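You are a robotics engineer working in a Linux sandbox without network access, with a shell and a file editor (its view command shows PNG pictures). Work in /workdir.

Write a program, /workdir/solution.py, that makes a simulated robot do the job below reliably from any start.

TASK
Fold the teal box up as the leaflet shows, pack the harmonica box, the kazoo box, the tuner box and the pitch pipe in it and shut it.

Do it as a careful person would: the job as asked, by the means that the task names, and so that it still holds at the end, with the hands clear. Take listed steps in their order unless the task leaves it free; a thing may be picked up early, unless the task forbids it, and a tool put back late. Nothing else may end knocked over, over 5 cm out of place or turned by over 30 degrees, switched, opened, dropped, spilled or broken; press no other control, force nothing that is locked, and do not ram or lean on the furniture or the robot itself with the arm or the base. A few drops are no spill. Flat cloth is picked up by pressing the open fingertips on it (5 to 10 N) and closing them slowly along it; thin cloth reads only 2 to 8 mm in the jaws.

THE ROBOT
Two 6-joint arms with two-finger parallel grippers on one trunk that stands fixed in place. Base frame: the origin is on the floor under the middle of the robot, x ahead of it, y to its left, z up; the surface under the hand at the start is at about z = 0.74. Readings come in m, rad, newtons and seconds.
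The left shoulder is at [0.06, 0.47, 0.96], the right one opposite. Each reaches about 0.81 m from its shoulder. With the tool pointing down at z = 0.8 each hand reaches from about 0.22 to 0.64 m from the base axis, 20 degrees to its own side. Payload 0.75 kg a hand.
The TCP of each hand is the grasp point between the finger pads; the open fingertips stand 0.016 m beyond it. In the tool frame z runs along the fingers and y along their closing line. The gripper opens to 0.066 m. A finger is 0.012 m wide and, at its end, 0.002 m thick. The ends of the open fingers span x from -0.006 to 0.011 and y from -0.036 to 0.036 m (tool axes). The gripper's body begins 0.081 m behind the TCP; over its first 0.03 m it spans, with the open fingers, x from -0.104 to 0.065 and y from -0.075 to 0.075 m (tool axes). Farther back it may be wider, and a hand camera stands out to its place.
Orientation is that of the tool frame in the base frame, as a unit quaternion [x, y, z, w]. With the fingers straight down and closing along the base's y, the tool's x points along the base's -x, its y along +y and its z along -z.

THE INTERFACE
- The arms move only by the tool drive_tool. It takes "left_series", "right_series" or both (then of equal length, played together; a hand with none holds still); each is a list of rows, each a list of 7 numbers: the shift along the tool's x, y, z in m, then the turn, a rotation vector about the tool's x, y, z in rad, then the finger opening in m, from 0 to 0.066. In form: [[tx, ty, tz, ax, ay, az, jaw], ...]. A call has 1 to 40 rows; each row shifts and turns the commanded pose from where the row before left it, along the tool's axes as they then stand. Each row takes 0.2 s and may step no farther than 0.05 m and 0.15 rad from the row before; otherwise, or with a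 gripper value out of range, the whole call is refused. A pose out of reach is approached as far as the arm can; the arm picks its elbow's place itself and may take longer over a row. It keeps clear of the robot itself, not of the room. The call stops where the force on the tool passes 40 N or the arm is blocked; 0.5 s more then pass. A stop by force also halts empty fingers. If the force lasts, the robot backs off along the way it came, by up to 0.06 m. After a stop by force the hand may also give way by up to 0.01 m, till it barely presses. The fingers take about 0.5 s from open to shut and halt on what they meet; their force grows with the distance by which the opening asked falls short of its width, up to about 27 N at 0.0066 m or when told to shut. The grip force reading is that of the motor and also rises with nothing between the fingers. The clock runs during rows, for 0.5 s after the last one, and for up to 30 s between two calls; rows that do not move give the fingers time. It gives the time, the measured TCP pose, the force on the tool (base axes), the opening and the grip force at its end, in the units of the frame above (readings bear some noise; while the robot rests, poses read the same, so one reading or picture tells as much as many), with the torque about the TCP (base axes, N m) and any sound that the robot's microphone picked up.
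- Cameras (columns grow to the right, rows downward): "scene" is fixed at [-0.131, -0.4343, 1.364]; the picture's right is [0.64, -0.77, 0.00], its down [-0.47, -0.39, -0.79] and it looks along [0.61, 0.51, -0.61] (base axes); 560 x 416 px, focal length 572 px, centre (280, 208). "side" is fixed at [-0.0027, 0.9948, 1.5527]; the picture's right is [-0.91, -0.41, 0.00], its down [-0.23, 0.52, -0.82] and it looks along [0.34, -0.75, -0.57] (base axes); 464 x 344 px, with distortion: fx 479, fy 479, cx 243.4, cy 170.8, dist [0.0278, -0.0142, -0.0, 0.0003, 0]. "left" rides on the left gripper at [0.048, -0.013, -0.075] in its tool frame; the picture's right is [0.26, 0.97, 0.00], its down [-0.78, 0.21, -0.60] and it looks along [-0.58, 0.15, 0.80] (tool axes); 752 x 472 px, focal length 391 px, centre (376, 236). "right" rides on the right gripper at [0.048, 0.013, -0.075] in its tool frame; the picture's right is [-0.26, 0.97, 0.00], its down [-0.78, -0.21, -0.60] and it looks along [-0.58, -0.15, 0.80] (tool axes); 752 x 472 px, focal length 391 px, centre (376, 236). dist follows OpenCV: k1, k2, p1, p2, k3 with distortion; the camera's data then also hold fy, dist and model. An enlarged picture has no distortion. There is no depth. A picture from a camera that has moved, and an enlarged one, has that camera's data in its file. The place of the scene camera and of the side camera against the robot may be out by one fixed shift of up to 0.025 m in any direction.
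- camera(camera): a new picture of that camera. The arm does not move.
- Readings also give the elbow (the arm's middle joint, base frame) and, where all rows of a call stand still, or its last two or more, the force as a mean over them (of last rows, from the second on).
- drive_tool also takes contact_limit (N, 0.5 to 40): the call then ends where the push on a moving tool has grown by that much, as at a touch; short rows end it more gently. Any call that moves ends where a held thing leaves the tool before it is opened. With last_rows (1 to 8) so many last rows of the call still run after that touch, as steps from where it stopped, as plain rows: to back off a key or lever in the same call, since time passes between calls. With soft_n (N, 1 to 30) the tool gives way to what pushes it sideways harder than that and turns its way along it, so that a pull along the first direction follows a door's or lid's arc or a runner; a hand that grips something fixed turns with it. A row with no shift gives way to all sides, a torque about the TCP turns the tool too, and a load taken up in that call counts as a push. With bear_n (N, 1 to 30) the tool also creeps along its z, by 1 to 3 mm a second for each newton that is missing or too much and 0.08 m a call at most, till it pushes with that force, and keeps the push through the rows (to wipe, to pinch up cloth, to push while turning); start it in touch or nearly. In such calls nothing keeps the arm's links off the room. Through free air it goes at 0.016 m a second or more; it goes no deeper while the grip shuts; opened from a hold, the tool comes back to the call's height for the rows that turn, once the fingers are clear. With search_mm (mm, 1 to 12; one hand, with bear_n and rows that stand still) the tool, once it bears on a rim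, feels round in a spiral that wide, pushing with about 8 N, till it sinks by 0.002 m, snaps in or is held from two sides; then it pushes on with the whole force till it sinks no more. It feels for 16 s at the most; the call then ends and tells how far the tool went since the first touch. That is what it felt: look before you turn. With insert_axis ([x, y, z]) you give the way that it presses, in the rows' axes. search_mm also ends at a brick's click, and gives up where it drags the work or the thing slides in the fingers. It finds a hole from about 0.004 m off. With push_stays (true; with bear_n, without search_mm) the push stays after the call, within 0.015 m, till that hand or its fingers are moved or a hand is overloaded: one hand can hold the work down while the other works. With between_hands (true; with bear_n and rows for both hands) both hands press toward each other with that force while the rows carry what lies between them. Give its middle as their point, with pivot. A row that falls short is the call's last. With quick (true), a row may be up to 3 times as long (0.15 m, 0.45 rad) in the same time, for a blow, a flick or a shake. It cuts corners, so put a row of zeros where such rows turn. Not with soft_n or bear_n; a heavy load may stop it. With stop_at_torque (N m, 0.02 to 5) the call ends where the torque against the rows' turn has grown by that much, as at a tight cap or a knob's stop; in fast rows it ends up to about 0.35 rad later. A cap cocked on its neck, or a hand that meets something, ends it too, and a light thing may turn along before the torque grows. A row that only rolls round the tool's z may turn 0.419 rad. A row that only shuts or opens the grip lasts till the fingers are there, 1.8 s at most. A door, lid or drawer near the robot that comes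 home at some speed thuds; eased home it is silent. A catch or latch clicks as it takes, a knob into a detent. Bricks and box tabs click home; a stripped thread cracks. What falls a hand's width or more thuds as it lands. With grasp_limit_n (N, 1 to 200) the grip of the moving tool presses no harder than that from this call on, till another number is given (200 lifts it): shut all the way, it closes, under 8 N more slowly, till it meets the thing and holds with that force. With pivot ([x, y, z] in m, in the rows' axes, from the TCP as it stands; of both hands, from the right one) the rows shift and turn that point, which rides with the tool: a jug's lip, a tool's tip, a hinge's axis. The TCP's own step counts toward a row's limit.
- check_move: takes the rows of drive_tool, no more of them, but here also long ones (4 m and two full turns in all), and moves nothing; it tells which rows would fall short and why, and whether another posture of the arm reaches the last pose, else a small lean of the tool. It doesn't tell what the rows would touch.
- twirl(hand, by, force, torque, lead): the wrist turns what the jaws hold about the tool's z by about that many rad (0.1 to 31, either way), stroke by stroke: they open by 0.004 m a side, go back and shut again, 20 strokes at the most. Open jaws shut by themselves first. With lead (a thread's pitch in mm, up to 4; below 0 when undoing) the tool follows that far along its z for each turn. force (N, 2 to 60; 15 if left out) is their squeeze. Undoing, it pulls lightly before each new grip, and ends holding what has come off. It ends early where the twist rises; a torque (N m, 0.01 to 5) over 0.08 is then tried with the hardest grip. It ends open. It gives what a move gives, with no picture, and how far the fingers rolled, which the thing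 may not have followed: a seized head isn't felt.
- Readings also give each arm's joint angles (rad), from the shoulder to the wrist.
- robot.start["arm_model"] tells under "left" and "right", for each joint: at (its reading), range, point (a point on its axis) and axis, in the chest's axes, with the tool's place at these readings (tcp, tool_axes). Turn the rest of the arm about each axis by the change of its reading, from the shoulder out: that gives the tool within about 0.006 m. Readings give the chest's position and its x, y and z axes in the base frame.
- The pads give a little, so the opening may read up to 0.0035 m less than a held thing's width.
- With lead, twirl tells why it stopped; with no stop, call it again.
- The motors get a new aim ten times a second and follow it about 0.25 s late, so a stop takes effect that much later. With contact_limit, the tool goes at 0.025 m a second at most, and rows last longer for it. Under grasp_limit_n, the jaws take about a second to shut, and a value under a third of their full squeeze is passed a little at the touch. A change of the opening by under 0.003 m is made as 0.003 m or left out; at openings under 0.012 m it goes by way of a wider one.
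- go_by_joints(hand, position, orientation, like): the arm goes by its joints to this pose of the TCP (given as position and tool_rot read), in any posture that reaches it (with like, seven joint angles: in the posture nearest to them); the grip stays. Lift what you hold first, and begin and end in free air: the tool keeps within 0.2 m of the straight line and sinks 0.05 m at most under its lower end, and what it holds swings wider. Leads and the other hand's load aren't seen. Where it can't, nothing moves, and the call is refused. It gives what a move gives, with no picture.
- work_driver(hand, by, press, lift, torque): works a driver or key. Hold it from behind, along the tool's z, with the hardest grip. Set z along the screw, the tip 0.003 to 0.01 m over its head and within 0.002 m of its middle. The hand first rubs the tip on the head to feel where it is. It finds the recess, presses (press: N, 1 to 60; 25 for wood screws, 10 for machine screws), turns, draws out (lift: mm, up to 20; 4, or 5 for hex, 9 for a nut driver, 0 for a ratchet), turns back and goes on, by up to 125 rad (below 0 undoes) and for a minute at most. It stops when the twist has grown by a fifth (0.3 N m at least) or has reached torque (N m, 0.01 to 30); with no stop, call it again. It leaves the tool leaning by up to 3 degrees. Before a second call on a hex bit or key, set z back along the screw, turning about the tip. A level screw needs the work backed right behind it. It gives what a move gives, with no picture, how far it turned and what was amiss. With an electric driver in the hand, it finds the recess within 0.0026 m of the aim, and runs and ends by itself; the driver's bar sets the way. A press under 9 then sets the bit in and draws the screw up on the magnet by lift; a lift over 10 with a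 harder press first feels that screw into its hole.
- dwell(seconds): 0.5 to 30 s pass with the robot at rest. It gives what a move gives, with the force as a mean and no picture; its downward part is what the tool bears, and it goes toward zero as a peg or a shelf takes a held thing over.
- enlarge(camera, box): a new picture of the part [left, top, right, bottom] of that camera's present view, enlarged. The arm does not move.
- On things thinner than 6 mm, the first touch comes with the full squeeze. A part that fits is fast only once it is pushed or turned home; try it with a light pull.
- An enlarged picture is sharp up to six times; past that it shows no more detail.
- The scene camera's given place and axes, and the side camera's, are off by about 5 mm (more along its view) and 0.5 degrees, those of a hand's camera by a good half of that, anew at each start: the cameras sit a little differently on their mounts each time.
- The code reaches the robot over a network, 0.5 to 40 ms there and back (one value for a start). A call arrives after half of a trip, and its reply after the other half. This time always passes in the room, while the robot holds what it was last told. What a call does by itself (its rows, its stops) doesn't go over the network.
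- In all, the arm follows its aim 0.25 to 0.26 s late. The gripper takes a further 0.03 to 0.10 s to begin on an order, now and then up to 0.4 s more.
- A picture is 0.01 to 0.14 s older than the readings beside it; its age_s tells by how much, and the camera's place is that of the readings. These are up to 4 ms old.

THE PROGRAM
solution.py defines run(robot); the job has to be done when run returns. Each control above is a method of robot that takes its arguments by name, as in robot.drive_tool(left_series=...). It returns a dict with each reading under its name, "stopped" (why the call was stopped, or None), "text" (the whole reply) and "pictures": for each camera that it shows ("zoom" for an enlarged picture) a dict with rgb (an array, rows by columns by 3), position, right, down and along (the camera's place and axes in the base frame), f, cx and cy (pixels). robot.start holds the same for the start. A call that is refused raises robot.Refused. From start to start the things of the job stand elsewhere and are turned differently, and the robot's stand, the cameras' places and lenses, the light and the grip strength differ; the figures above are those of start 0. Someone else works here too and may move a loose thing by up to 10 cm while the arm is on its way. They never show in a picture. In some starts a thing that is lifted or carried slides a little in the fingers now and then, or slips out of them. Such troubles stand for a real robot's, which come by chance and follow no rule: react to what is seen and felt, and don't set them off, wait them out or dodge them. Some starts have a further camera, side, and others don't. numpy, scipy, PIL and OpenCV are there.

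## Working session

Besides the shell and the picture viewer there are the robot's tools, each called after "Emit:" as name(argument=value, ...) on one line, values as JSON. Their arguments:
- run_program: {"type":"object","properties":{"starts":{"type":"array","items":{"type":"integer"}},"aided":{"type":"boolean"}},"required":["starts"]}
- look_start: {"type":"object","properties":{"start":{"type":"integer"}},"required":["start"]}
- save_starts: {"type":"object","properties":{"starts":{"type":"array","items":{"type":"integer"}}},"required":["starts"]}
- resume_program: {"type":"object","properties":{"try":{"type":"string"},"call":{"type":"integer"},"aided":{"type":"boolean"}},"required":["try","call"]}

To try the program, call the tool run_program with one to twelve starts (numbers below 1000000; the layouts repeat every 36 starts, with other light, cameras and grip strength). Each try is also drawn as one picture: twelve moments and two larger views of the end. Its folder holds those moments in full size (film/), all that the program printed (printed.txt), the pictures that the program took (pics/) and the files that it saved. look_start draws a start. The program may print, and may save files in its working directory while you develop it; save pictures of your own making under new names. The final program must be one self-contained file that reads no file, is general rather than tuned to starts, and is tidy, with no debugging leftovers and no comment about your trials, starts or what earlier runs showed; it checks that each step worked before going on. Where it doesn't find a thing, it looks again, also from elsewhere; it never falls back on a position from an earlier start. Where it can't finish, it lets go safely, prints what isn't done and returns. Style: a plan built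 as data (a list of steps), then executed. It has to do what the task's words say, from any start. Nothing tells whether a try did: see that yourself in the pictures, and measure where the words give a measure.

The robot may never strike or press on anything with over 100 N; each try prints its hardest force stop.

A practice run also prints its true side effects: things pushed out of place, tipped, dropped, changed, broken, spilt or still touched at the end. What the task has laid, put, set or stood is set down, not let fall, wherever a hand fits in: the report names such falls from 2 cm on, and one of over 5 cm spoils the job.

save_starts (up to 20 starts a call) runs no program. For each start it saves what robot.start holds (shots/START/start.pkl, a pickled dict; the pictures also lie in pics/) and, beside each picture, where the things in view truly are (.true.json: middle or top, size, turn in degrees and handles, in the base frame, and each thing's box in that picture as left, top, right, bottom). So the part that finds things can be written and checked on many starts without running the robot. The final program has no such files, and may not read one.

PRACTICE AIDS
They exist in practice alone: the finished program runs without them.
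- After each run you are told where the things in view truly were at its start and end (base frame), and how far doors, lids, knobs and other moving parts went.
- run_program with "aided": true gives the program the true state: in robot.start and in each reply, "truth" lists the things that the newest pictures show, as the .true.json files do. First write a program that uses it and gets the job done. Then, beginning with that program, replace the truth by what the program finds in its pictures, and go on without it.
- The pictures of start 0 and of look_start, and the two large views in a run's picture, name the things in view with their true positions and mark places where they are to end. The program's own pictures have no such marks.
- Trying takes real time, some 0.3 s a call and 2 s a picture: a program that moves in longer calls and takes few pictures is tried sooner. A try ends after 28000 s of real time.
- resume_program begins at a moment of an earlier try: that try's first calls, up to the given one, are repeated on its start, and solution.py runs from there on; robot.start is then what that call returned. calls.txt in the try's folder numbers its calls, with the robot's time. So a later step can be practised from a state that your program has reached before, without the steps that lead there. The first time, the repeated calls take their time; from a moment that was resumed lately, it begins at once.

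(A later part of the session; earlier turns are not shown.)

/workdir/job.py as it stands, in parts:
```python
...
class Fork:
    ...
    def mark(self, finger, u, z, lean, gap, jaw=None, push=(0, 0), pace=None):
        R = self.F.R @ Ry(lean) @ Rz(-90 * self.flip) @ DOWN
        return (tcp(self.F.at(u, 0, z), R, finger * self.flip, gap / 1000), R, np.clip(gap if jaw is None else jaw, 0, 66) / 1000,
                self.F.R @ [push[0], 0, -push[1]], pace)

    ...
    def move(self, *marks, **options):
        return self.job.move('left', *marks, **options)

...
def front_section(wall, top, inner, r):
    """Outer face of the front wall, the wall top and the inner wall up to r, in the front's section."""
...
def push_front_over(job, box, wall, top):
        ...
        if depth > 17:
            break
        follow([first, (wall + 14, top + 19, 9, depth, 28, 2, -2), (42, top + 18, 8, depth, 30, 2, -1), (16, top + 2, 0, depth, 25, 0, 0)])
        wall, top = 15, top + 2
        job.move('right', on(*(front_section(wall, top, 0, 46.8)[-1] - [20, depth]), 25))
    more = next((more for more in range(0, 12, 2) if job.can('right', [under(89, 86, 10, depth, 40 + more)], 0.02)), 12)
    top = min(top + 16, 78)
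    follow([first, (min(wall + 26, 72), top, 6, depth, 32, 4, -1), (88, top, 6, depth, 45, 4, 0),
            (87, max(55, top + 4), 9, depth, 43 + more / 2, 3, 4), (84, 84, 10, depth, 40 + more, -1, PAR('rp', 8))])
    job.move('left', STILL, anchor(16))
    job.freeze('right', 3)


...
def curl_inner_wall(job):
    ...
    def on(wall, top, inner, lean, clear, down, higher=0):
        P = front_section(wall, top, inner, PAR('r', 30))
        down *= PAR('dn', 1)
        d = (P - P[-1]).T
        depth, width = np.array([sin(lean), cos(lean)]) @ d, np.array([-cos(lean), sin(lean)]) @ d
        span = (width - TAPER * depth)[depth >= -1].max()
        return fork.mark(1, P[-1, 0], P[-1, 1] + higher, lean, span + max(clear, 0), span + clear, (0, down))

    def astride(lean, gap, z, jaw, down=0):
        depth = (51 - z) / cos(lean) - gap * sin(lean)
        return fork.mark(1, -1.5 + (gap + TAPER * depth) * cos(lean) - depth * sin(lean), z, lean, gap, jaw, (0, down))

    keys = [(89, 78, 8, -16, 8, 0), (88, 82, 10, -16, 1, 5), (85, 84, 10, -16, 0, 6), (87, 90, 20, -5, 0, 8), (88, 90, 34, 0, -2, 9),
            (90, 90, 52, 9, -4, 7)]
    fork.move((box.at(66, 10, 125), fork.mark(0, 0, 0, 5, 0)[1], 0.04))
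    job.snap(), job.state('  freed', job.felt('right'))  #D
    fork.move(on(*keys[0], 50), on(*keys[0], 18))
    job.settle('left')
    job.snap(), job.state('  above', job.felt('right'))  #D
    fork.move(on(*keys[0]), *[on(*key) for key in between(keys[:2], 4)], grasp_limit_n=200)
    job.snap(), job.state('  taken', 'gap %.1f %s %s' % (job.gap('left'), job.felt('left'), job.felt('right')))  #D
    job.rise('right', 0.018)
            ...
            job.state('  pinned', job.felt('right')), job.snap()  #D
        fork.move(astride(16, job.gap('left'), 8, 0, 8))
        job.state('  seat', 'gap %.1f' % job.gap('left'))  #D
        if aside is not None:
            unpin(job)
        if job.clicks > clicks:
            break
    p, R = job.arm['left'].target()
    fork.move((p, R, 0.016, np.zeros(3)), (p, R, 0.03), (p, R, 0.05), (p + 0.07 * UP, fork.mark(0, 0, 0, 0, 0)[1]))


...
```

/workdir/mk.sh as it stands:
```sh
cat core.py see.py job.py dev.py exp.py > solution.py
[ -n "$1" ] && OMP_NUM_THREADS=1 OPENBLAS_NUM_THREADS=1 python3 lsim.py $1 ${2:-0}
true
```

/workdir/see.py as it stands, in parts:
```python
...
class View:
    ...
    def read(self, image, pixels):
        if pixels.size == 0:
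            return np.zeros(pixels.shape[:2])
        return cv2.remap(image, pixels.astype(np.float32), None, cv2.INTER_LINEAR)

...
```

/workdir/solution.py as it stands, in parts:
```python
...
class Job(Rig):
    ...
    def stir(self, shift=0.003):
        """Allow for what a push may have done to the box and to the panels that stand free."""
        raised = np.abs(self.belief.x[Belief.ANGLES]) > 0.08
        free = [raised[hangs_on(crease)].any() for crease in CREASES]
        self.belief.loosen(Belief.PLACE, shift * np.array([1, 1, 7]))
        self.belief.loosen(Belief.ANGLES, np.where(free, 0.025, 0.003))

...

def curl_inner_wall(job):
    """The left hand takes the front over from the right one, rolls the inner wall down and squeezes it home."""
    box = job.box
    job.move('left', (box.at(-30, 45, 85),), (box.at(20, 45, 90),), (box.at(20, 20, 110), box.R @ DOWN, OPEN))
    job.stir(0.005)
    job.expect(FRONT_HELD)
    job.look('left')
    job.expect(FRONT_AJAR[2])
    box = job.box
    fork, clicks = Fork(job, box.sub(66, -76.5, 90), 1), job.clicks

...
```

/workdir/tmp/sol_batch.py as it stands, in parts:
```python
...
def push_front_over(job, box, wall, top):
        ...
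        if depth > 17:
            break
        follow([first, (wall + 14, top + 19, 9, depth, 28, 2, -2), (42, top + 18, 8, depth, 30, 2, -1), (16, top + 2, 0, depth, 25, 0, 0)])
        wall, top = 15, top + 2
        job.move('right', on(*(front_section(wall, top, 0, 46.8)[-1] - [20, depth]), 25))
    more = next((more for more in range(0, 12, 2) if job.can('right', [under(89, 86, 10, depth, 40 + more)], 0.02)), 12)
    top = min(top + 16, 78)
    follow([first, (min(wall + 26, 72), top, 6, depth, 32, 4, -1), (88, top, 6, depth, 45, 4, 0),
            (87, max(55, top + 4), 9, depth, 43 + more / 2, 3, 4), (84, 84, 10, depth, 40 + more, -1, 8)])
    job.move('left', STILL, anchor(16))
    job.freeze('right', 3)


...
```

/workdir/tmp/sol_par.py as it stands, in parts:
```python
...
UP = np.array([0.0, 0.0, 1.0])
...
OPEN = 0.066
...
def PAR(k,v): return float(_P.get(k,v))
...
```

```bash
cd /workdir && python - <<'E'
s=open('job.py').read()
s=s.replace("""        P = front_section(wall, top, inner, PAR('r', 30))
        down *= PAR('dn', 1)
""","""        P = front_section(wall, top, inner, 18)
""")
s=s.replace("""    keys = [(89, 78, 8, -16, 8, 0), (88, 82, 10, -16, 1, 5), (85, 84, 10, -16, 0, 6), (87, 90, 20, -5, 0, 8), (88, 90, 34, 0, -2, 9),
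            (90, 90, 52, 9, -4, 7)]""","""    keys = [(89, 78, 8, -16, 8, 0), (88, 82, 10, -16, 1, 7.5), (85, 84, 10, -16, 0, 9), (87, 90, 20, -5, 0, 12),
            (88, 90, 34, 0, -2, 13.5), (90, 90, 52, 9, -4, 10.5)]""")
s=s.replace("-1, PAR('rp', 8))])","-1, 8)])")
s=s.replace("""    fork.move((p, R, 0.016, np.zeros(3)), (p, R, 0.03), (p, R, 0.05), (p + 0.07 * UP, fork.mark(0, 0, 0, 0, 0)[1]))""",
"""    upright = fork.mark(0, 0, 0, 0, 0)[1]
    fork.move((p, R, 0.016, np.zeros(3)), (p, R, 0.03), (p + 0.008 * UP, upright, OPEN), (None,), (p + 0.085 * UP,))""")
open('job.py','w').write(s)
E
grep -n "PAR(" job.py; cat fr.sh; cat par.sh; cat batch.sh; sh mk.sh; sh fr.sh "1.05 0.92 0.85 0.78" 7 "" ""
```

```text
# sh fr.sh "IW factors" START [extra CFG] [extra PAR] : local front tests
args=""; for f in $1; do args="$args
f$f:PAR='first=8 last=10 S=80 $4' BOX='(0.372,0.2,0)' CFG='IW=$f var=0 $3':$2"; done
echo "$args" | tail -n +2 | xargs -d '\n' sh par.sh
for f in $1; do echo "--$f: $(sed -n '/== 9/,$p' tmp/f$f.txt | grep -v "place\|bears\|look\|tell\|^left\|^right\|^sim\|  up 1\|  up 4\|freed\|above" | sed 's/^[0-9]* *//; s/== 9 raise the front wall and roll the inner wall over//; s/== 10 press the tabs home/|/; s/ [LR]B=-*[0-9]*//g; s/ [LR]S=-*[0-9]*//g; s/ RF=-*[0-9]*//g; s/ [lr] F\[[^]]*\] miss\[[^]]*\]//g; s/TROUBLE.*Failed/TROUBLE/; s/STOP force \([0-9]*\).*/STOP/; s/^FAILED.*/FAILED/; s/box [-0-9,]*//; s/SOUND heard://' | tr '\n' ';' | tr -s ' ' | sed 's/\(TROUBLE[^;]*\).*/\1/; s/|.*== END/| END/' | cut -c1-${CUT:-700})"; done
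# sh par.sh "tag:ENV=.. ENV=..:start" ... : local runs two at a time -> tmp/<tag>.txt
cp solution.py tmp/sol_par.py
for a in "$@"; do echo "$a"; done | xargs -d '\n' -P 2 -I{} sh -c 'a="{}"; t=${a%%:*}; r=${a#*:}; e=${r%:*}; s=${r##*:}; eval "$e W=$t SOL=/workdir/tmp/sol_par.py OMP_NUM_THREADS=1 OPENBLAS_NUM_THREADS=1 python3 lsim.py $s > tmp/$t.txt 2>&1"'
# sh batch.sh "starts" : local runs, two at a time, logs in tmp/L<start>.txt
cp solution.py tmp/sol_batch.py
echo $1 | tr ' ' '\n' | xargs -P 2 -I{} sh -c 'W={} SOL=/workdir/tmp/sol_batch.py OMP_NUM_THREADS=1 OPENBLAS_NUM_THREADS=1 python3 lsim.py {} ${SEED:-0} > tmp/L{}.txt 2>&1'
for s in $1; do echo "$s: $(grep -c STOP tmp/L$s.txt) stops; $(grep -h TOUCH tmp/L$s.txt | tr -d '\n' | sed 's/SOUND//g;s/  */ /g' | cut -c1-100) $(grep '^[0-9]* == ' tmp/L$s.txt | tail -2 | head -1 | cut -c1-32) $(grep FAILED tmp/L$s.txt | cut -c8-220)"; done
--1.05:  LF=77 WT=13 ;up 88,31 FW=89 LF=93 WT=28;up 87,55 LF=98 WT=38;up 84,84 FW=84 LF=95 WT=75 IW=12;taken WT=86 gap 29.4;eased gap 28.7;down FW=90 WT=90 IW=68 z 22.2;curl gap 22.0;curl WT=68 IW=113 gap 8.5; click;seat WT=88 IW=93 gap 14.8;| END FW=89 LF=90 WT=84 IW=96 ;
--0.92:  LF=77 IW=16 ;up 88,35 FW=90 LF=91 IW=31;up 87,55 LF=94 WT=18 IW=39;up 84,84 FW=84 LF=89 WT=46 IW=50;taken WT=51 IW=52 gap 29.8;eased gap 29.1;down FW=90 LF=92 WT=86 IW=72 z 18.6;curl gap 22.6;curl WT=66 IW=115 gap 8.3; click;seat WT=83 IW=98 gap 15.1;| END FW=89 LF=90 WT=79 IW=101 ;
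--0.85:  LF=77 IW=19 ;up 88,36 FW=90 LF=91 IW=35;up 87,55 WT=14 IW=45;up 84,84 FW=86 WT=18 IW=79;taken IW=91 gap 28.9;eased WT=16 IW=95 gap 28.8;down FW=90 WT=31 IW=117 z 28.3;curl gap 24.5;curl WT=50 IW=123 gap 12.6;curl WT=54 gap 8.2;seat WT=59 gap 14.6;pinned;seat WT=75 IW=106 gap 15.0; click;| END FW=89 LF=90 WT=70 IW=109 ;
--0.78:  LF=77 IW=20 ;up 88,38 FW=90 LF=91 WT=8 IW=37;up 87,55 WT=13 IW=47;up 84,84 FW=86 IW=85;taken IW=97 gap 29.4;eased IW=101 gap 28.7;down FW=90 WT=30 IW=120 z 26.4;curl gap 24.5;curl WT=55 IW=124 gap 8.6;seat WT=61 IW=119 gap 14.5;pinned;seat WT=62 IW=118 gap 14.9;pinned;seat WT=68 IW=113 gap 15.2;STOP;pinned;seat WT=62 IW=118 gap 15.6;| tilt10 FW=90 LF=90 WT=59 IW=121 ;TROUBLE tilt10 seat_tabs:1386 | bear:846 | go:823 | travel:240 | posture:126 | ik:106 Unreachable('left arm: joint at its end [ 0.84 -0.11 2.54 -0. 0.71 4.74]')
```

```bash
cd /workdir && sed -n '/== 9/,$p' tmp/f0.78.txt | cut -c1-220 | tail -30; head -5 tmp/f0.78.txt; grep -n "def view" -A25 lsim.py | head -60
```

```text
108   freed r F[ 0 -1  7] miss[0 0 1]
111   above r F[ 0 -1  7] miss[0 0 1]
112   taken IW=97 gap 29.4 l F[ 5 -6 14] miss[-2 -2  0] r F[ 0 -1  7] miss[0 0 0]
120   eased LS=83 IW=101 gap 28.7
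123   down RS=85 FW=90 WT=30 IW=120 z 26.4
123   curl gap 24.5
127   curl box 375,193,0 LS=88 WT=55 IW=124 gap 8.6
128   seat RS=89 WT=61 IW=119 gap 14.5
133 look8 r 238/238 WT=54 IW=126 |  sd3.8
140   bears box 376,196,0 WT=59 IW=121 right z 52.5 push 24 F [-1. -3. 39.]
140   pinned r F[-1 -3 39] miss[ 0 -3 -1]
141   seat WT=62 IW=118 gap 14.9
152 look9 r 232/232 box 372,199,0 WT=55 IW=124 |  sd3.5
157   bears WT=58 right z 52.7 push 24 F [ 1.  4. 36.]
157   pinned r F[ 1  4 36] miss[-1  1 -2]
158   seat WT=68 IW=113 gap 15.2
170 look10 r 227/227 tilt1 WT=59 IW=121 |  sd3.3
   STOP force 41 row 3/3 FW/leftf-1=27.4,1.6 WT/rightf1=18.4,5.8 WT/rightf-1=7.7,4.3 IW/leftf1=12.0,1.6 1/leftf1=14.8,
177   bears right z 52.0 push 19 F [-1. -3. 31.]
177   pinned r F[-1 -3 31] miss[ 1 -2 -2]
178   seat WT=62 IW=118 gap 15.6
    tell [np.int64(123), np.int64(167), np.int64(155), np.int64(204)]
194 look12 l 57/57 box 227,393,-46 tilt10 WT=59 IW=121 | FW=90~0.8 sd1.8
194 == 10 press the tabs home box 227,393,-46 tilt10 LS=89 RS=89 FW=90 LF=90 RF=90 LB=-7 RB=-10 WT=59 IW=121 
194 TROUBLE tilt10 seat_tabs:1386 | bear:846 | go:823 | travel:240 | posture:126 | ik:106 Unreachable('left arm: joint at its end [ 0.84 -0.11  2.54 -0.    0.71  4.74]')
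FAILED run:1930 | carry_out:1824 Failed(Unreachable('left arm: joint at its end [ 0.84 -0.11  2.54 -0.    0.71  4.74]'))
199 == END box 273,468,-24 LS=83 RS=85 FW=48 LF=81 RF=83 LB=-7 RB=-10 WT=35 IW=73 
left [0. 0. 0. 0. 0. 0. 0. 0. 0. 0. 0. 0.]
right [0. 0. 0. 0. 0. 0. 0. 0. 0. 0. 0. 0.]
sim 199s real 26s
board at [ 0.417 -0.154] -18.0 err [0. 0.] 0.0
14 == 8 bend the inner wall box 371,199,0 LS=80 RS=82 LF=77 RF=77 LB=-7 RB=-10 
18 look1 l 204/204 | IW=0~0.1 sd6.7
    touch z 0.3 press 12 F 20 u -4.1 gap 59.6 of 61.5 grip 10
28   fold 38 WT=6 IW=30 gap 46.0 of 58.0
```

```bash
cd /workdir && grep -n "def \|trace" lsim.py | head -60
```

```text
7:def rect(x0,x1,y0,y1): return [(x0,y0),(x1,y0),(x1,y1),(x0,y1)]
8:def mir(p): return [(-x,y) for x,y in p]
23:def S(v): return ' '.join('%.6g'%x for x in np.ravel(v))
24:def boxv(x0,x1,y0,y1,z0,z1): return np.array([(x,y,z) for x in(x0,x1) for y in(y0,y1) for z in(z0,z1)])
28:    def __init__(s,start,seed=0,box=None):
34:        def geom(name,v,kind,col,mass=0):
37:        def prism(p): return np.array([(x,y,z) for x,y in p for z in(0,3)])/1000
38:        def panel(n,poly,col):
53:            def rod(p,q,r): return np.array([e+r*np.array(d) for e in(p,q) for d in [(1,0,0),(-1,0,0),(0,1,0),(0,-1,0),(0,0,1),(0,0,-1)]])
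85:    def q(s,h): return s.d.qpos[s.jq[h]:s.jq[h]+6]-s.cal[h]
86:    def angles(s): return dict(zip(PAN,np.degrees(s.d.qpos[s.cq])))
87:    def setfold(s,now=None,**rest):
92:    def tick(s,dt):
110:    def latch(s):
114:    def wrench(s,h):
118:    def contacts(s,pat='f'):
125:    def reply(s,stopped=None):
136:    def drive_tool(s,left_series=None,right_series=None,contact_limit=None,grasp_limit_n=None,**k):
156:            if getattr(s,'trace',0) and i%s.trace==0: print('  row',i,'t%.1f'%s.d.time,' '.join('%s=%.0f'%(SH[k],v) for k,v in s.angles().items() if abs(v)>2),'gap %.1f'%(1000*s.d.qpos[s.jq[h]+6:s.jq[h]+8].sum()),s.contacts())
160:    def drag(s,h):
162:    def check_move(s,**k): return {'text':'ok'}
163:    def go_by_joints(s,hand,position,orientation,like):
167:    def dwell(s,seconds): s.tick(min(seconds,1)); return s.reply()
168:    def camera(s,camera):
175:    def enlarge(s,camera,box): r=s.reply(); r['pictures']={'zoom':s.start['pictures'][camera]}; return r
176:    def draw(s,at,az,el,span,label='',W=300,H=230):
195:    def cut(s,at,yaw,span,label='',zs=(0.008,0.030,0.046),W=250,H=200):
206:    def save(s,cols=5):
210:    import runpy,time,traceback
214:    except Exception: print(" | ".join("%s:%d"%(f.name,f.lineno) for f in traceback.extract_tb(sys.exc_info()[2])),repr(sys.exc_info()[1]))
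```

```bash
cd /workdir && python - <<'E'
s=open('solution.py').read()
s=s.replace("    upright = fork.mark(0, 0, 0, 0, 0)[1]\n","    upright = fork.mark(0, 0, 0, 0, 0)[1]; job.robot.trace=1\n")
s=s.replace("    curl_inner_wall(job)\n    job.stir()\n","    curl_inner_wall(job)\n    job.robot.trace=0; job.stir()\n")
open('tmp/sol_x.py','w').write(s)
E
PAR='first=8 last=9 S=80' BOX='(0.372,0.2,0)' CFG='IW=0.78 var=0' W=x SOL=/workdir/tmp/sol_x.py python3 lsim.py 7 2>&1 | grep "row " | cut -c1-240 | head -30
```

```text
  row 0 t184.1 LS=89 RS=89 LF=90 RF=90 LB=-7 RB=-10 FW=90 WT=56 IW=124 gap 15.3 table=10.2,4.6 base/leftf1=14.9,1.9 base 4/leftf1=6.2,3.2 LF/FW=7.5,3.3 LF/WT=1.0,0.5 LF/IW=9.5,2.7 LF/inner wall 2=7.7,2.2 RF/FW=7.5,3.3 RF/WT=0.8,0.4 RF/IW=9.
  row 1 t184.3 LS=89 RS=89 LF=90 RF=90 LB=-7 RB=-10 FW=90 WT=56 IW=123 gap 16.3 table=0.5,0.2 base/leftf1=24.2,7.9 base 4/leftf1=4.4,3.1 LF/FW=2.8,0.5 LF/IW=5.7,1.5 LF/inner wall 2=3.9,1.0 RF/FW=2.8,0.5 RF/IW=5.7,1.5 RF/inner wall 1=3.9,1.0
  row 2 t184.5 LS=89 RS=89 LF=90 RF=90 LB=-7 RB=-10 FW=90 WT=56 IW=123 gap 30.0 base/leftf1=21.3,6.0 LF/FW=2.7,1.0 LF/IW=6.0,1.8 LF/inner wall 2=3.7,1.1 RF/FW=2.7,1.0 RF/IW=6.0,1.8 RF/inner wall 1=3.7,1.1 inner wall 1/leftf1=18.3,12.8
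  row 3 t185.0 LS=89 RS=89 LF=90 RF=90 LB=-7 RB=-10 FW=90 WT=56 IW=124 gap 42.0 base/leftf1=14.3,7.2 LF/FW=3.7,0.9 LF/IW=6.0,0.6 LF/inner wall 2=6.1,1.0 RF/FW=3.7,0.8 RF/IW=6.0,0.6 RF/inner wall 1=6.1,0.9 inner wall 1/leftf1=15.8,1.8
  row 4 t185.2 LS=89 RS=89 LF=90 RF=90 LB=-7 RB=-10 FW=90 WT=56 IW=123 gap 54.0 base/leftf1=13.7,1.1 LF/FW=2.5,0.2 LF/IW=5.7,0.7 LF/inner wall 2=3.3,0.5 RF/FW=2.5,0.2 RF/IW=5.7,0.7 RF/inner wall 1=3.3,0.5 inner wall 1/leftf1=12.6,5.8
  row 5 t185.4 LS=89 RS=89 LF=90 RF=90 LB=-7 RB=-10 FW=90 WT=57 IW=123 gap 66.0 base/leftf1=15.6,10.9 LF/FW=3.0,0.2 LF/IW=10.0,2.6 LF/inner wall 2=3.9,1.7 RF/FW=3.0,0.2 RF/IW=10.0,2.6 RF/inner wall 1=3.9,1.7 IW/leftf1=5.4,2.3 inner wall 1/l
  row 6 t185.6 LS=89 RS=89 LF=90 RF=90 LB=-7 RB=-10 FW=90 WT=57 IW=123 gap 66.0 base/leftf1=12.9,9.1 LF/FW=1.6,0.1 LF/IW=8.6,2.3 LF/inner wall 2=1.7,0.8 RF/FW=2.8,0.2 RF/IW=8.8,2.4 RF/inner wall 1=3.6,1.7 IW/leftf1=6.0,2.2 inner wall 1/left
  row 7 t186.1 LS=89 RS=89 LF=90 RF=90 LB=-7 RB=-10 FW=90 WT=58 IW=122 gap 66.0 base/leftf1=13.7,7.0 LF/FW=1.7,0.1 LF/IW=8.7,2.1 LF/inner wall 2=1.9,0.7 RF/FW=1.7,0.0 RF/IW=8.7,2.1 RF/inner wall 1=1.9,0.7 IW/leftf1=7.5,5.0 inner wall 1/left
  row 8 t186.3 LS=89 RS=89 LF=90 RF=90 LB=-7 RB=-10 FW=90 WT=58 IW=122 gap 66.0 base/leftf1=14.3,10.0 LF/FW=1.7,0.1 LF/IW=8.7,1.4 LF/inner wall 2=1.9,0.5 RF/FW=1.7,0.0 RF/IW=8.7,1.4 RF/inner wall 1=1.9,0.5 IW/leftf1=8.2,3.7 inner wall 1/lef
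  row 9 t186.5 LS=89 RS=89 LF=90 RF=90 LB=-7 RB=-10 FW=90 WT=58 IW=122 gap 66.0 base/leftf1=17.2,4.5 LF/FW=1.8,0.2 LF/IW=9.3,0.7 LF/inner wall 2=2.1,0.3 RF/FW=1.8,0.1 RF/IW=9.3,0.7 RF/inner wall 1=2.1,0.3 IW/leftf1=6.0,1.7 inner wall 1/left
  row 10 t186.7 LS=89 RS=89 LF=90 RF=90 LB=-7 RB=-10 FW=90 WT=58 IW=122 gap 66.0 base/leftf1=16.6,4.0 LF/FW=1.8,0.3 LF/IW=9.9,0.8 LF/inner wall 2=2.0,0.3 RF/FW=1.9,0.4 RF/IW=9.9,0.9 RF/inner wall 1=2.0,0.4 IW/leftf1=5.7,1.3 inner wall 1/lef
   STOP force 41 row 3/3 FW/leftf-1=27.4,1.6 WT/rightf1=18.4,5.8 WT/rightf-1=7.7,4.3 IW/leftf1=12.0,1.6 1/leftf1=14.8,
```

```bash
cd /workdir && sh mk.sh && CFG="var=0.03 IW=1.03" sh batch.sh "12 17" && grep -h "TROUBLE\|FAILED\|== END" tmp/L12.txt tmp/L17.txt | cut -c1-220; cp job.py job_051.py
```

```text
12: 2 stops;  TOUCH leftcam/rightrail t597 [[0.44, 0.12, 0.81], [0.31, 0.13, 0.81]] 444 == 9 raise the front wall an run:1930 | carry_out:1824 Failed(Failed('the inner wall catches on the ears'))
17: 2 stops;  TOUCH leftcam/rightrail t510 [[0.42, 0.17, 0.82], [0.29, 0.18, 0.81]] TOUCH leftrail/right side t71 452 == 9 raise the front wall an run:1930 | carry_out:1824 Failed(Failed('the inner wall is not in its slots'))
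533 TROUBLE LS=86 RS=86 WT=83 IW=20 close_front:1372 | curl_inner_wall:1331 Failed('the inner wall catches on the ears')
623 TROUBLE close_front:1372 | curl_inner_wall:1331 Failed('the inner wall catches on the ears')
714 TROUBLE LS=88 RS=88 WT=85 IW=25 close_front:1372 | curl_inner_wall:1331 Failed('the inner wall catches on the ears')
808 TROUBLE box 372,201,1 LS=87 RS=87 WT=84 IW=24 close_front:1372 | curl_inner_wall:1331 Failed('the inner wall catches on the ears')
FAILED run:1930 | carry_out:1824 Failed(Failed('the inner wall catches on the ears'))
816 == END box 370,218,4 LS=77 RS=78 FW=47 LF=78 RF=78 WT=46 IW=14 
541 TROUBLE box 351,258,0 LS=87 RS=87 FW=60 IW=45 close_front:1372 | curl_inner_wall:1331 Failed('the inner wall catches on the ears')
631 TROUBLE box 360,207,-4 WT=70 IW=51 close_front:1372 | curl_inner_wall:1331 Failed('the inner wall catches on the ears')
787 TROUBLE close_front:1377 Failed('the inner wall is not in its slots')
934 TROUBLE close_front:1377 Failed('the inner wall is not in its slots')
FAILED run:1930 | carry_out:1824 Failed(Failed('the inner wall is not in its slots'))
940 == END box 354,197,-4 LS=71 RS=74 FW=12 LF=64 RF=74 WT=112 IW=71 
```

```bash
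cd /workdir && for s in 12 17; do sed -n '/== 8/,/TROUBLE/p' tmp/L$s.txt | cut -c1-200; done; head -3 tmp/L12.txt | cut -c1-400
```

```text
408 == 8 bend the inner wall box 358,241,0 LS=77 RS=77 LF=78 RF=78 
412 look36 l 190/190 | IW=0~0.5 sd0.7
    touch z 0.1 press 14 F 21 u -2.6 gap 59.7 of 61.2 grip 10
422   fold 38 WT=22 IW=14 gap 50.5 of 58.1
428 look37 l 192/192 box 357,244,0 WT=6 IW=1 | IW=7~0.5 sd0.7
    touch z -0.2 press 15 F 23 u -0.2 gap 58.7 of 60.3 grip 9
437   fold 51 box 357,248,0 WT=34 IW=16 gap 49.4 of 56.3
444 look38 l 157/157 box 357,250,0 WT=11 IW=1 | IW=12~0.4 sd0.7
444 == 9 raise the front wall and roll the inner wall over box 357,250,0 LS=77 RS=77 LF=78 RF=78 WT=11 
    place [0.375 0.24 ] 0 cost 45 slack [20, 88]
448 look39 l 100/100 | LS=77~0.2 sd0.5
459 look40 l 103/103 box 374,238,0 | LS=77~0.5 sd0.9
463 look41 l 205/205 | FW=-0~0.3 IW=12~1.1 sd0.7
471   bears left z 5.4 push 23 F [ 2. -0. 36.]
481   up 13,31 FW=13 WT=31 IW=13 r F[  0  -2 -11] miss[ 1 -1  2]
483   up 42,30 FW=43 WT=28 r F[ -8 -19   5] miss[1 1 2]
484   up 16,14 FW=18 WT=15 IW=4 r F[-2 -4 10] miss[1 1 3]
489   up 41,30 FW=44 WT=25 IW=9 r F[ -7 -18   6] miss[-1  1  1]
490   up 88,30 FW=91 LF=96 RF=96 r F[ -9 -23   8] miss[-1  1  0]
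492   up 87,55 LF=103 RF=103 WT=36 IW=12 r F[-10 -24  18] miss[-2  1  3]
494   up 84,84 LF=107 RF=107 WT=50 r F[ -9 -20  29] miss[-2  2  8]
502 look42 l 44/44 WT=54 |  sd2.8
503   freed r F[0 0 8] miss[1 0 1]
505   above r F[0 0 8] miss[1 0 1]
506   taken LS=82 RS=82 WT=63 gap 28.3 l F[-1 -1 19] miss[1 1 5] r F[-1 -1  8] miss[1 0 0]
514   eased WT=67 gap 28.2
518   down LS=92 RS=92 FW=83 LF=99 RF=99 WT=90 IW=19 z 48.3
521   eased LS=86 RS=86 FW=76 LF=89 RF=89 WT=79 IW=11 gap 26.0
524   down LS=90 RS=90 IW=35 z 49.1
527   eased LS=85 RS=85 FW=65 LF=86 RF=86 IW=20 gap 25.9
531   down LS=90 RS=90 FW=62 IW=35 z 51.1
533 TROUBLE LS=86 RS=86 WT=83 IW=20 close_front:1372 | curl_inner_wall:1331 Failed('the inner wall catches on the ears')
415 == 8 bend the inner wall box 382,245,0 LS=77 RS=77 LF=79 RF=78 
419 look36 l 196/196 | IW=0~0.5 sd0.8
    touch z 0.3 press 12 F 19 u -3.4 gap 61.0 of 63.0 grip 10
429   fold 38 WT=22 IW=11 gap 50.3 of 59.2
435 look37 l 194/194 box 382,248,0 WT=7 IW=-0 | IW=7~0.5 sd0.7
    touch z -0.2 press 15 F 22 u -0.2 gap 59.8 of 61.4 grip 9
445   fold 53 box 382,253,0 WT=38 IW=14 gap 49.3 of 56.9
452 look38 l 163/163 WT=14 IW=-0 | IW=14~0.4 sd0.7
452 == 9 raise the front wall and roll the inner wall over box 382,254,0 LS=77 RS=77 LF=79 RF=78 WT=14 
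    place [0.355 0.245] 0 cost 54 slack [22, 107]
456 look39 l 100/100 | LS=77~0.2 sd0.5
466 look40 l 101/101 box 355,244,0 | LS=77~0.5 sd0.9
470 look41 l 209/209 | FW=-0~0.3 IW=14~1.1 sd0.7
478   bears left z 5.5 push 23 F [ 3. -2. 36.]
486   up 13,32 FW=12 WT=34 IW=10 r F[  1  -2 -11] miss[ 1 -2  0]
487   up 42,31 FW=37 r F[ -8 -20   7] miss[ 1 -2 -2]
489   up 16,15 FW=14 WT=18 IW=2 r F[-2 -4 10] miss[ 1 -3 -1]
494   up 41,31 FW=40 WT=34 IW=9 r F[ -7 -20   8] miss[1 0 4]
496   up 88,31 FW=87 LF=92 RF=92 WT=31 r F[ -8 -21  11] miss[1 1 4]
498   up 87,55 FW=92 LF=99 RF=99 WT=34 r F[ -8 -21  19] miss[0 2 8]
499   up 84,84 LS=83 RS=83 FW=83 WT=71 IW=12 r F[ -7 -17  25] miss[0 1 6]
507 look42 l 49/49 LF=96 RF=96 WT=76 |  sd1.8
508   freed r F[1 2 6] miss[0 0 1]
   SOUND TOUCH leftcam/rightrail t510 [[0.42, 0.17, 0.82], [0.29, 0.18, 0.81]]
513   above IW=10 r F[1 2 6] miss[0 1 1]
514   taken gap 28.9 l F[ 5 -7 18] miss[-1 -3  5] r F[1 1 6] miss[-1  0  0]
522   eased RS=85 gap 28.0
525   down LS=90 RS=90 LF=89 RF=89 WT=54 IW=76 z 45.1
528   eased box 354,249,0 LS=85 RS=85 FW=72 WT=61 IW=46 gap 26.3
532   down tilt1 LS=90 RS=90 IW=63 z 48.7
535   eased box 352,253,0 LS=86 RS=86 FW=66 LF=86 RF=86 IW=46 gap 26.5
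539   down tilt4 LS=90 RS=90 WT=67 IW=51 z 50.7
541 TROUBLE box 351,258,0 LS=87 RS=87 FW=60 IW=45 close_front:1372 | curl_inner_wall:1331 Failed('the inner wall catches on the ears')
2 == 0 find the blank box 377,239,-8 
spot box [-0.054  0.06   0.   ] -8 0.643
2 == 1 sight the left hand box 377,239,-8 
```

```bash
cd /workdir && diff job_050.py job.py | head -150; for r in runs/050_*; do echo $r $(grep "== 9" $r/log.txt | cut -c55-160) $(grep -A3 "== 9" $r/log.txt | grep place | cut -c1-60); done
```

```text
98a99
>             view.hide(*self.arm[HANDS[camera == 'left']].pose())
639a641,649
> def pinched(job):
>     """Where the box is while the left hand pinches its front."""
>     job.expect_box(Frame(job.tip('left'), job.box.yaw).sub(-66, 73, 0), 0.005)
>     job.expect(FRONT_SHUT)
>     job.gaze('right', job.box.at(-70, -60, 30), 120)
>     job.look('right')
>     return job.box
> 
> 
652c662
<         P = front_section(wall, top, inner, 30)
---
>         P = front_section(wall, top, inner, 18)
662,664c672,674
<     keys = [(89, 78, 8, -16, 8, 0), (88, 82, 10, -16, 1, 5), (85, 84, 10, -16, 0, 6), (87, 90, 20, -5, 0, 8), (88, 90, 34, 0, -2, 9),
<             (90, 90, 52, 9, -4, 7)]
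<     fork.move((box.at(66, 20, 100), fork.mark(0, 0, 0, 5, 0)[1], 0.04))
---
>     keys = [(89, 78, 8, -16, 8, 0), (88, 82, 10, -16, 1, 7.5), (85, 84, 10, -16, 0, 9), (87, 90, 20, -5, 0, 12),
>             (88, 90, 34, 0, -2, 13.5), (90, 90, 52, 9, -4, 10.5)]
>     fork.move((box.at(66, 10, 125), fork.mark(0, 0, 0, 5, 0)[1], 0.04))
666c676
<     fork.move(on(*keys[0], 35), on(*keys[0], 14))
---
>     fork.move(on(*keys[0], 50), on(*keys[0], 18))
691,692c701,706
<     for down in (6, 14, 22):
<         fork.move(astride(5, job.gap('left'), 10, 0), astride(16, job.gap('left'), 8, 0, down))
---
>     for aside in (None, 0, 3, -3):
>         fork.move(astride(5, job.gap('left'), 10, 0))
>         if aside is not None:
>             pin(job, pinched(job).sub(0, 2 + aside, 0), -60, 55, 24, 30)
>             job.state('  pinned', job.felt('right')), job.snap()  #D
>         fork.move(astride(16, job.gap('left'), 8, 0, 8))
693a708,709
>         if aside is not None:
>             unpin(job)
697c713,714
<     fork.move((p, R, 0.016, np.zeros(3)), (p, R, 0.03), (p, R, 0.05), (p + 0.07 * UP, fork.mark(0, 0, 0, 0, 0)[1]))
---
>     upright = fork.mark(0, 0, 0, 0, 0)[1]
>     fork.move((p, R, 0.016, np.zeros(3)), (p, R, 0.03), (p + 0.008 * UP, upright, OPEN), (None,), (p + 0.085 * UP,))
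739c756
< def pin(job, box, x):
---
> def pin(job, box, x, height=51, force=17, tilt=40):
741c758
<     R = box.R @ Rz(75) @ Ry(-40) @ DOWN
---
>     R = box.R @ Rz(75) @ Ry(-tilt) @ DOWN
745c762
<     job.bear('right', on, 51, 17, 40)
---
>     job.bear('right', on, height, force, 40)
936,939c953,956
< GOODS = {'harmonica box': ((34, 108, 23), hue_score(0, 18), (53, 3), 33, 7),
<          'kazoo box': ((30, 100, 22), hue_score(57, 14), (7, 3), 33, 7),
<          'tuner box': ((44, 62, 22), hue_score(220, 22), (-46, 30), 33, 17),
<          'pitch pipe': ((48, 48, 19), metal_score, (-46, -31), 18, 0)}
---
> GOODS = {'harmonica box': ((34, 108, 23), hue_score(0, 18), (53, 5), 33, 8),
>          'kazoo box': ((30, 100, 22), hue_score(57, 14), (7, 5), 33, 8),
>          'tuner box': ((44, 62, 22), hue_score(220, 22), (-46, 31), 33, 17),
>          'pitch pipe': ((48, 48, 19), metal_score, (-46, -30), 18, 0)}
959a977
>         view.paint(view.open, job.box.sub(0, -73, 0).solid(197, 10, 51), 0, 7)
1017c1035
<     raise Failed('it is out of reach')
---
>     return None, 90
1054,1055c1072,1074
<     off, turned = np.abs(there.local(found.p)), abs((found.yaw - there.yaw + 90) % 180 - 90) * (size[0] != size[1])
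<     return off[0] + size[1] / 2 * sin(turned) < 13 and off[1] < 10
---
>     off, turned = there.local(found.p), abs((found.yaw - there.yaw + 90) % 180 - 90) * (size[0] != size[1])
>     room = min(10, GOODS[name][2][1] - size[1] / 2 + 59)
>     return abs(off[0]) + size[1] / 2 * sin(turned) < 13 and -room < off[1] < 18
1073a1093,1096
>         if grip is None:
>             if in_box(job, here.p):
>                 return
>             raise Failed('the %s is out of reach' % name)
runs/050_start1 over box 348,176,1 LS=83 RS=84 LF=76 RF=76 LB=-9 RB=-10 WT=13 place [0.375 0.175] 0 cost 21 slack [77, 44]
runs/050_start10 over box 362,202,-2 LS=82 RS=83 LF=77 RF=76 LB=-8 RB=-8 WT=16 place [0.375 0.195] 0 cost 0 slack [60, 58]
runs/050_start11 over box 370,200,0 LS=81 RS=85 LF=76 RF=77 LB=-6 RB=-12 WT=9 IW=10 place [0.375 0.195] 0 cost 0 slack [59, 59]
runs/050_start14 over box 373,198,-1 LS=83 RS=85 LF=76 RF=76 LB=-8 RB=-12 WT=10 IW=12 place [0.375 0.195] 0 cost 0 slack [60, 58]
runs/050_start15 over box 375,203,1 LS=82 RS=84 LF=77 RF=77 LB=-8 RB=-10 WT=7 IW=14 place [0.375 0.195] 0 cost 0 slack [59, 59]
runs/050_start18 over box 372,203,1 LS=81 RS=83 LF=76 RF=77 LB=-6 RB=-6 WT=16 place [0.375 0.195] 0 cost 0 slack [59, 58]
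runs/050_start2 over box 363,190,-1 LS=81 RS=84 LF=76 RF=76 LB=-6 RB=-10 WT=14 place [0.375 0.19 ] 0 cost 6 slack [64, 55]
runs/050_start43 over box 370,203,-1 LS=80 RS=84 LF=76 RF=76 LB=-5 RB=-10 WT=16 place [0.375 0.195] 0 cost 0 slack [59, 58]
runs/050_start48 over box 368,243,0 LS=83 RS=82 LF=76 RF=77 LB=-10 RB=-6 WT=16 place [0.375 0.235] 0 cost 40 slack [24, 85]
runs/050_start49 over box 375,209,-2 LS=83 RS=86 LF=77 RF=76 LB=-10 RB=-12 WT=14 IW=3 place [0.375 0.195] 0 cost 0 slack [59, 58]
runs/050_start52 over box 374,200,0 LS=83 RS=84 LF=76 RF=76 LB=-9 RB=-10 WT=16 place [0.375 0.195] 0 cost 0 slack [59, 58]
runs/050_start53 over box 372,248,0 LS=84 RS=83 LF=77 RF=77 LB=-13 RB=-8 WT=15 place [0.345 0.245] 0 cost 58 slack [26, 114]
```

```bash
cd /workdir && python - <<'E'
s=open('job.py').read()
s=s.replace("""        P = front_section(wall, top, inner, 18)
""","""        P = front_section(wall, top, inner, PAR('r', 18))
        down *= PAR('dn', 1.5) / 1.5
""")
open('job.py','w').write(s)
E
sh mk.sh; sed -i "s/BOX='(0.372,0.2,0)'/BOX='(\${BX:-0.372,0.2},0)'/; s/S=80 /S=\${S:-80} /" fr.sh
for p in "r=30 dn=1" "r=18 dn=1.5"; do echo "#### $p"; BX=0.375,0.24 S=77 CUT=420 sh fr.sh "1.03 1.1" 12 "" "$p"; BX=0.375,0.24 S=81 CUT=420 sh fr.sh "1.03 1.1 1.2 0.97" 12 "" "$p"; done
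```

```text
#### r=30 dn=1
--1.03:  LF=77 WT=12 ;up 88,30 FW=89 LF=94 WT=27;up 87,55 FW=92 LF=101 WT=35;up 84,84 FW=87 WT=64 IW=12;taken FW=83 LF=97 WT=77 IW=14 gap 41.2;eased FW=86 LF=99 WT=81 gap 41.0;down FW=89 LF=90 WT=94 IW=61 z 16.3;curl gap 27.5;curl WT=69 IW=111 gap 8.4; click;seat WT=88 IW=93 gap 15.3;| END FW=89 LF=90 WT=83 IW=96 ;
--1.1:  LF=77 WT=13 ;up 88,31 FW=89 LF=94 WT=29;up 87,55 FW=92 LF=101 WT=36;up 84,84 FW=87 WT=64 IW=12;taken FW=83 LF=97 WT=78 IW=13 gap 41.2;eased FW=85 LF=99 WT=81 gap 41.0;down FW=90 LF=90 WT=95 IW=59 z 17.1;curl gap 27.7;curl WT=71 IW=110 gap 8.4; click;seat WT=89 IW=93 gap 15.2;| END FW=89 LF=90 WT=84 IW=95 ;
--1.03:  LF=77 WT=12 ;up 88,30 FW=89 LF=92 WT=27;up 87,55 LF=97 WT=38;up 84,84 FW=83 LF=93 WT=76 IW=13;taken gap 41.5;eased gap 41.0;down FW=89 WT=95 IW=62 z 16.0;curl gap 27.5;curl WT=69 IW=112 gap 8.4; click;seat WT=88 IW=93 gap 15.4;| END FW=89 LF=90 WT=83 IW=96 ;
--1.1:  LF=77 WT=13 ;up 88,31 FW=89 LF=93 WT=29;up 87,55 LF=97 WT=38;up 84,84 FW=83 LF=93 WT=77 IW=12;taken gap 41.5;eased gap 41.0;down FW=89 WT=95 IW=61 z 16.5;curl gap 27.7;curl WT=70 IW=111 gap 8.4; click;seat WT=89 IW=92 gap 15.3;| END FW=89 LF=90 WT=85 IW=95 ;
--1.2:  LF=77 WT=14 ;up 88,32 FW=89 LF=93 WT=30;up 87,55 LF=97 WT=39;up 84,84 FW=83 LF=94 WT=77 IW=11;taken gap 41.5;eased WT=87 gap 41.0;down FW=89 WT=95 IW=60 z 17.3;curl gap 27.9;curl WT=65 IW=116 gap 8.3; click;seat WT=89 IW=92 gap 15.3;| END FW=89 LF=90 WT=86 IW=93 ;
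--0.97:  LF=77 WT=5 IW=9 ;up 88,32 FW=90 LF=92;up 87,55 LF=95 WT=27 IW=26;up 84,84 FW=83 LF=90 WT=65 IW=29;taken IW=28 gap 41.5;eased gap 41.1;down FW=89 WT=94 IW=63 z 15.6;curl gap 27.4;curl WT=68 IW=113 gap 8.4; click;seat WT=87 IW=94 gap 15.4;| END FW=89 LF=90 WT=82 IW=97 ;
#### r=18 dn=1.5
--1.03:  LF=77 WT=12 ;up 88,30 FW=89 LF=94 WT=27;up 87,55 FW=92 LF=101 WT=35;up 84,84 FW=87 WT=64 IW=12;taken FW=83 LF=97 WT=77 IW=13 gap 29.0;eased WT=82 gap 28.5;down FW=89 LF=90 WT=94 IW=64 z 27.3;curl gap 20.7;curl WT=68 IW=113 gap 8.7; click;seat WT=88 IW=93 gap 14.9;| END FW=89 LF=90 WT=84 IW=96 ;
--1.1:  LF=77 WT=13 ;up 88,31 FW=89 LF=94 WT=29;up 87,55 FW=92 LF=101 WT=36;up 84,84 FW=87 WT=64 IW=12;taken FW=83 LF=97 WT=78 IW=12 gap 29.0;eased LF=99 WT=82 gap 28.5;down FW=89 LF=90 WT=95 IW=63 z 28.4;curl gap 20.4;curl WT=73 IW=94 gap 16.1;curl WT=68 IW=112 gap 8.7; click;seat WT=89 IW=93 gap 15.0;| END FW=89 LF=90 WT=85 IW=95 ;
--1.03:  LF=77 WT=12 ;up 88,30 FW=89 LF=92 WT=27;up 87,55 LF=97 WT=38;up 84,84 FW=83 LF=93 WT=76 IW=13;taken WT=86 gap 29.4;eased gap 28.6;down FW=90 WT=91 IW=67 z 23.5;curl gap 21.7;curl WT=68 IW=113 gap 8.5; click;seat WT=88 IW=93 gap 15.0;| END FW=89 LF=90 WT=84 IW=96 ;
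--1.1:  LF=77 WT=13 ;up 88,31 FW=89 LF=93 WT=29;up 87,55 LF=97 WT=38;up 84,84 FW=83 LF=93 WT=77 IW=12;taken WT=87 gap 29.4;eased gap 28.6;down FW=89 WT=93 IW=65 z 24.0;curl gap 21.7;curl WT=67 IW=114 gap 8.6; click;seat WT=88 IW=93 gap 15.0;| END FW=89 LF=90 WT=85 IW=95 ;
--1.2:  LF=77 WT=14 ;up 88,32 FW=89 LF=93 WT=30;up 87,55 LF=97 WT=39;up 84,84 FW=83 LF=94 WT=77 IW=11;taken WT=87 gap 29.4;eased gap 28.6;down FW=89 WT=95 IW=63 z 25.1;curl gap 21.5;curl WT=76 IW=88 gap 17.9;curl WT=68 IW=101 gap 14.8;curl IW=110 gap 8.5; click;seat WT=89 IW=92 gap 15.3;| END FW=89 LF=90 WT=86 IW=93 ;
--0.97:  LF=77 WT=5 IW=9 ;up 88,32 FW=90 LF=92;up 87,55 LF=95 WT=27 IW=26;up 84,84 FW=83 LF=90 WT=65 IW=29;taken IW=28 gap 29.5;eased WT=75 gap 28.8;down FW=90 WT=94 IW=63 z 23.4;curl gap 22.2;curl WT=68 IW=113 gap 8.5; click;seat WT=87 IW=95 gap 14.9;| END FW=89 LF=90 WT=82 IW=97 ;
```

```bash
cd /workdir && sh par.sh "a12:PAR='last=10 r=30 dn=1' CFG='var=0.03 IW=1.03':12" "a17:PAR='last=10 r=30 dn=1' CFG='var=0.03 IW=1.03':17"; for s in 12 17; do sed -n '/== 9/,/TROUBLE/p' tmp/a$s.txt | grep -v "look\|place" | cut -c1-150; done; sed -n '/== 4/,/== 6/p' tmp/a12.txt | cut -c1-150
```

```text
444 == 9 raise the front wall and roll the inner wall over box 357,250,0 LS=77 RS=77 LF=78 RF=78 WT=11 
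471   bears left z 5.4 push 23 F [ 2. -0. 36.]
481   up 13,31 FW=13 WT=31 IW=13 r F[  0  -2 -11] miss[ 1 -1  2]
483   up 42,30 FW=43 WT=28 r F[ -8 -19   5] miss[1 1 2]
484   up 16,14 FW=18 WT=15 IW=4 r F[-2 -4 10] miss[1 1 3]
489   up 41,30 FW=44 WT=25 IW=9 r F[ -7 -18   6] miss[-1  1  1]
490   up 88,30 FW=91 LF=96 RF=96 r F[ -9 -23   8] miss[-1  1  0]
492   up 87,55 LF=103 RF=103 WT=36 IW=12 r F[-10 -24  18] miss[-2  1  3]
494   up 84,84 LF=107 RF=107 WT=50 r F[ -9 -20  29] miss[-2  2  8]
503   freed r F[0 0 8] miss[1 0 1]
505   above r F[0 0 8] miss[1 0 1]
506   taken LS=83 RS=83 WT=63 IW=17 gap 40.7 l F[ 0 -1 14] miss[2 1 7] r F[-1 -1  8] miss[1 0 0]
514   eased WT=68 gap 40.7
518   down LS=90 RS=90 LF=92 RF=92 WT=93 IW=61 z 18.1
518   curl gap 27.6
521   curl box 375,240,0 WT=68 IW=113 gap 8.4
   SOUND heard: click
522   seat WT=87 IW=94 gap 15.3
    tell [np.int64(111), np.int64(138), np.int64(119), np.int64(179)]
532 == 10 press the tabs home box 377,236,0 LS=89 RS=89 FW=89 LF=90 RF=90 WT=80 IW=99 
539   bears WT=90 IW=90 left z 52.7 push 29 F [ 0. -0. 35.]
547   bears left z 52.5 push 29 F [-2.  2. 40.]
553 == END box 376,236,0 LS=89 RS=89 FW=89 LF=90 RF=90 WT=82 IW=97 
left [0. 0. 0. 0. 0. 0. 0. 0. 0. 0. 0. 0.]
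right [0. 0. 0. 0. 0. 0. 0. 0. 0. 0. 0. 0.]
sim 553s real 56s
452 == 9 raise the front wall and roll the inner wall over box 382,254,0 LS=77 RS=77 LF=79 RF=78 WT=14 
478   bears left z 5.5 push 23 F [ 3. -2. 36.]
486   up 13,32 FW=12 WT=34 IW=10 r F[  1  -2 -11] miss[ 1 -2  0]
487   up 42,31 FW=37 r F[ -8 -20   7] miss[ 1 -2 -2]
489   up 16,15 FW=14 WT=18 IW=2 r F[-2 -4 10] miss[ 1 -3 -1]
494   up 41,31 FW=40 WT=34 IW=9 r F[ -7 -20   8] miss[1 0 4]
496   up 88,31 FW=87 LF=92 RF=92 WT=31 r F[ -8 -21  11] miss[1 1 4]
498   up 87,55 FW=92 LF=99 RF=99 WT=34 r F[ -8 -21  19] miss[0 2 8]
499   up 84,84 LS=83 RS=83 FW=83 WT=71 IW=12 r F[ -7 -17  25] miss[0 1 6]
508   freed r F[1 2 6] miss[0 0 1]
   SOUND TOUCH leftcam/rightrail t510 [[0.42, 0.18, 0.82], [0.29, 0.18, 0.81]]
513   above IW=10 r F[1 2 6] miss[0 1 1]
514   taken LS=86 RS=86 IW=13 gap 41.6 l F[ 2 -4 13] miss[-1 -2  4] r F[0 1 6] miss[-1  0  0]
522   eased LF=99 RF=99 WT=81 gap 41.0
525   down LS=90 RS=90 FW=89 LF=90 RF=90 WT=94 IW=61 z 17.1
525   curl gap 27.7
528   curl box 357,244,0 WT=69 IW=111 gap 8.4
   SOUND heard: click
530   seat box 358,242,0 WT=88 IW=93 gap 15.3
    tell [np.int64(111), np.int64(142), np.int64(122), np.int64(178)]
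539 == 10 press the tabs home box 358,241,0 LS=89 RS=89 FW=89 LF=90 RF=90 WT=82 IW=97 
546   bears WT=90 IW=89 left z 52.5 push 29 F [-0.  0. 38.]
553   bears left z 52.2 push 29 F [ 1. -1. 37.]
559 == END box 358,242,0 LS=89 RS=89 FW=89 LF=90 RF=90 WT=84 IW=96 
left [0. 0. 0. 0. 0. 0. 0. 0. 0. 0. 0. 0.]
right [0. 0. 0. 0. 0. 0. 0. 0. 0. 0. 0. 0.]
sim 559s real 58s
63 == 4 raise the left side box 377,239,-8 
65 look12 l 100/100 |  sd0.7
    place [0.404 0.249] -8.003 cost 10 slack [88]
70   bears left z 3.4 push 12 F [-1.  0. 23.]
76 look13 l 100/100 box 402,249,-7 |  sd0.8
79 look14 l 151/151 | LS=-0~0.1 sd0.6
    touch z 0.1 press 12 F 25 u -1.9 gap 59.9 of 60.7 grip 10
89   fold 38 LS=31 gap 46.2 of 57.7
94 look15 l 108/108 LS=10 | LS=10~1.0 sd1.3
    touch z 0.0 press 12 F 28 u -0.5 gap 57.2 of 58.0 grip 8
104   fold 58 LS=52 gap 45.4 of 52.9
110 look16 l 110/110 LS=22 | LS=22~0.7 sd1.4
    touch z 0.1 press 17 F 26 u -1.5 gap 58.4 of 59.4 grip 6
121   fold 76 LS=70 gap 43.7 of 49.4
127 look17 l 100/100 LS=33 | LS=33~0.8 sd1.4
    touch z 0.1 press 13 F 24 u -1.5 gap 57.7 of 59.5 grip 6
137   fold 95 LS=91 gap 37.7 of 41.8
143 look18 l 102/102 LS=45 | LS=45~0.6 sd1.4
    touch z -0.0 press 12 F 24 u -1.2 gap 52.0 of 57.6 grip 2
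155   fold 123 LS=123 gap 18.2 of 21.3
162 look19 l 100/100 LS=65 | LS=65~0.5 sd1.4
171   laid 152 LS=144 LF=-5 LB=-5 
179 look20 l 86/86 box 396,251,-7 LS=79 LF=-0 LB=-0 | LS=79~0.6 sd1.6
179 == 5 raise the right side box 396,251,-7 LS=79 
    place [0.373 0.245] 0 cost 54 slack [80]
181 look21 l 103/103 | LS=78~0.4 sd0.9
191 look22 l 107/107 box 372,246,0 | LS=77~0.5 sd0.9
195 look23 l 101/101 | RS=0~0.4 sd0.8
    touch z 0.0 press 13 F 20 u -2.2 gap 59.9 of 60.7 grip 10
205   fold 38 RS=38 gap 55.5 of 57.7
210 look24 l 111/111 box 368,246,0 RS=14 | RS=14~1.1 sd0.9
    touch z 0.1 press 13 F 21 u -0.2 gap 61.7 of 62.5 grip 7
223   fold 68 box 359,248,0 RS=58 gap 46.8 of 53.8
229 look25 l 112/112 RS=29 | RS=29~1.0 sd1.1
    touch z -0.1 press 12 F 20 u -0.1 gap 61.9 of 62.9 grip 6
241   fold 91 RS=96 gap 41.3 of 45.9
248 look26 l 97/97 box 353,249,0 RS=48 | RS=48~0.5 sd1.2
    touch z 0.1 press 15 F 21 u -0.1 gap 54.3 of 60.1 grip 1
258   fold 112 RS=113 gap 26.9 of 28.0
264 look27 l 85/85 box 347,250,0 RS=59 | RS=59~0.7 sd1.3
276   laid 152 RS=144 RF=-6 RB=-6 
285 look28 l 86/86 box 346,253,0 RS=79 RF=-0 RB=-0 | RS=79~0.5 sd1.5
285 == 6 turn the left front ear in box 346,253,0 LS=77 RS=79 
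```

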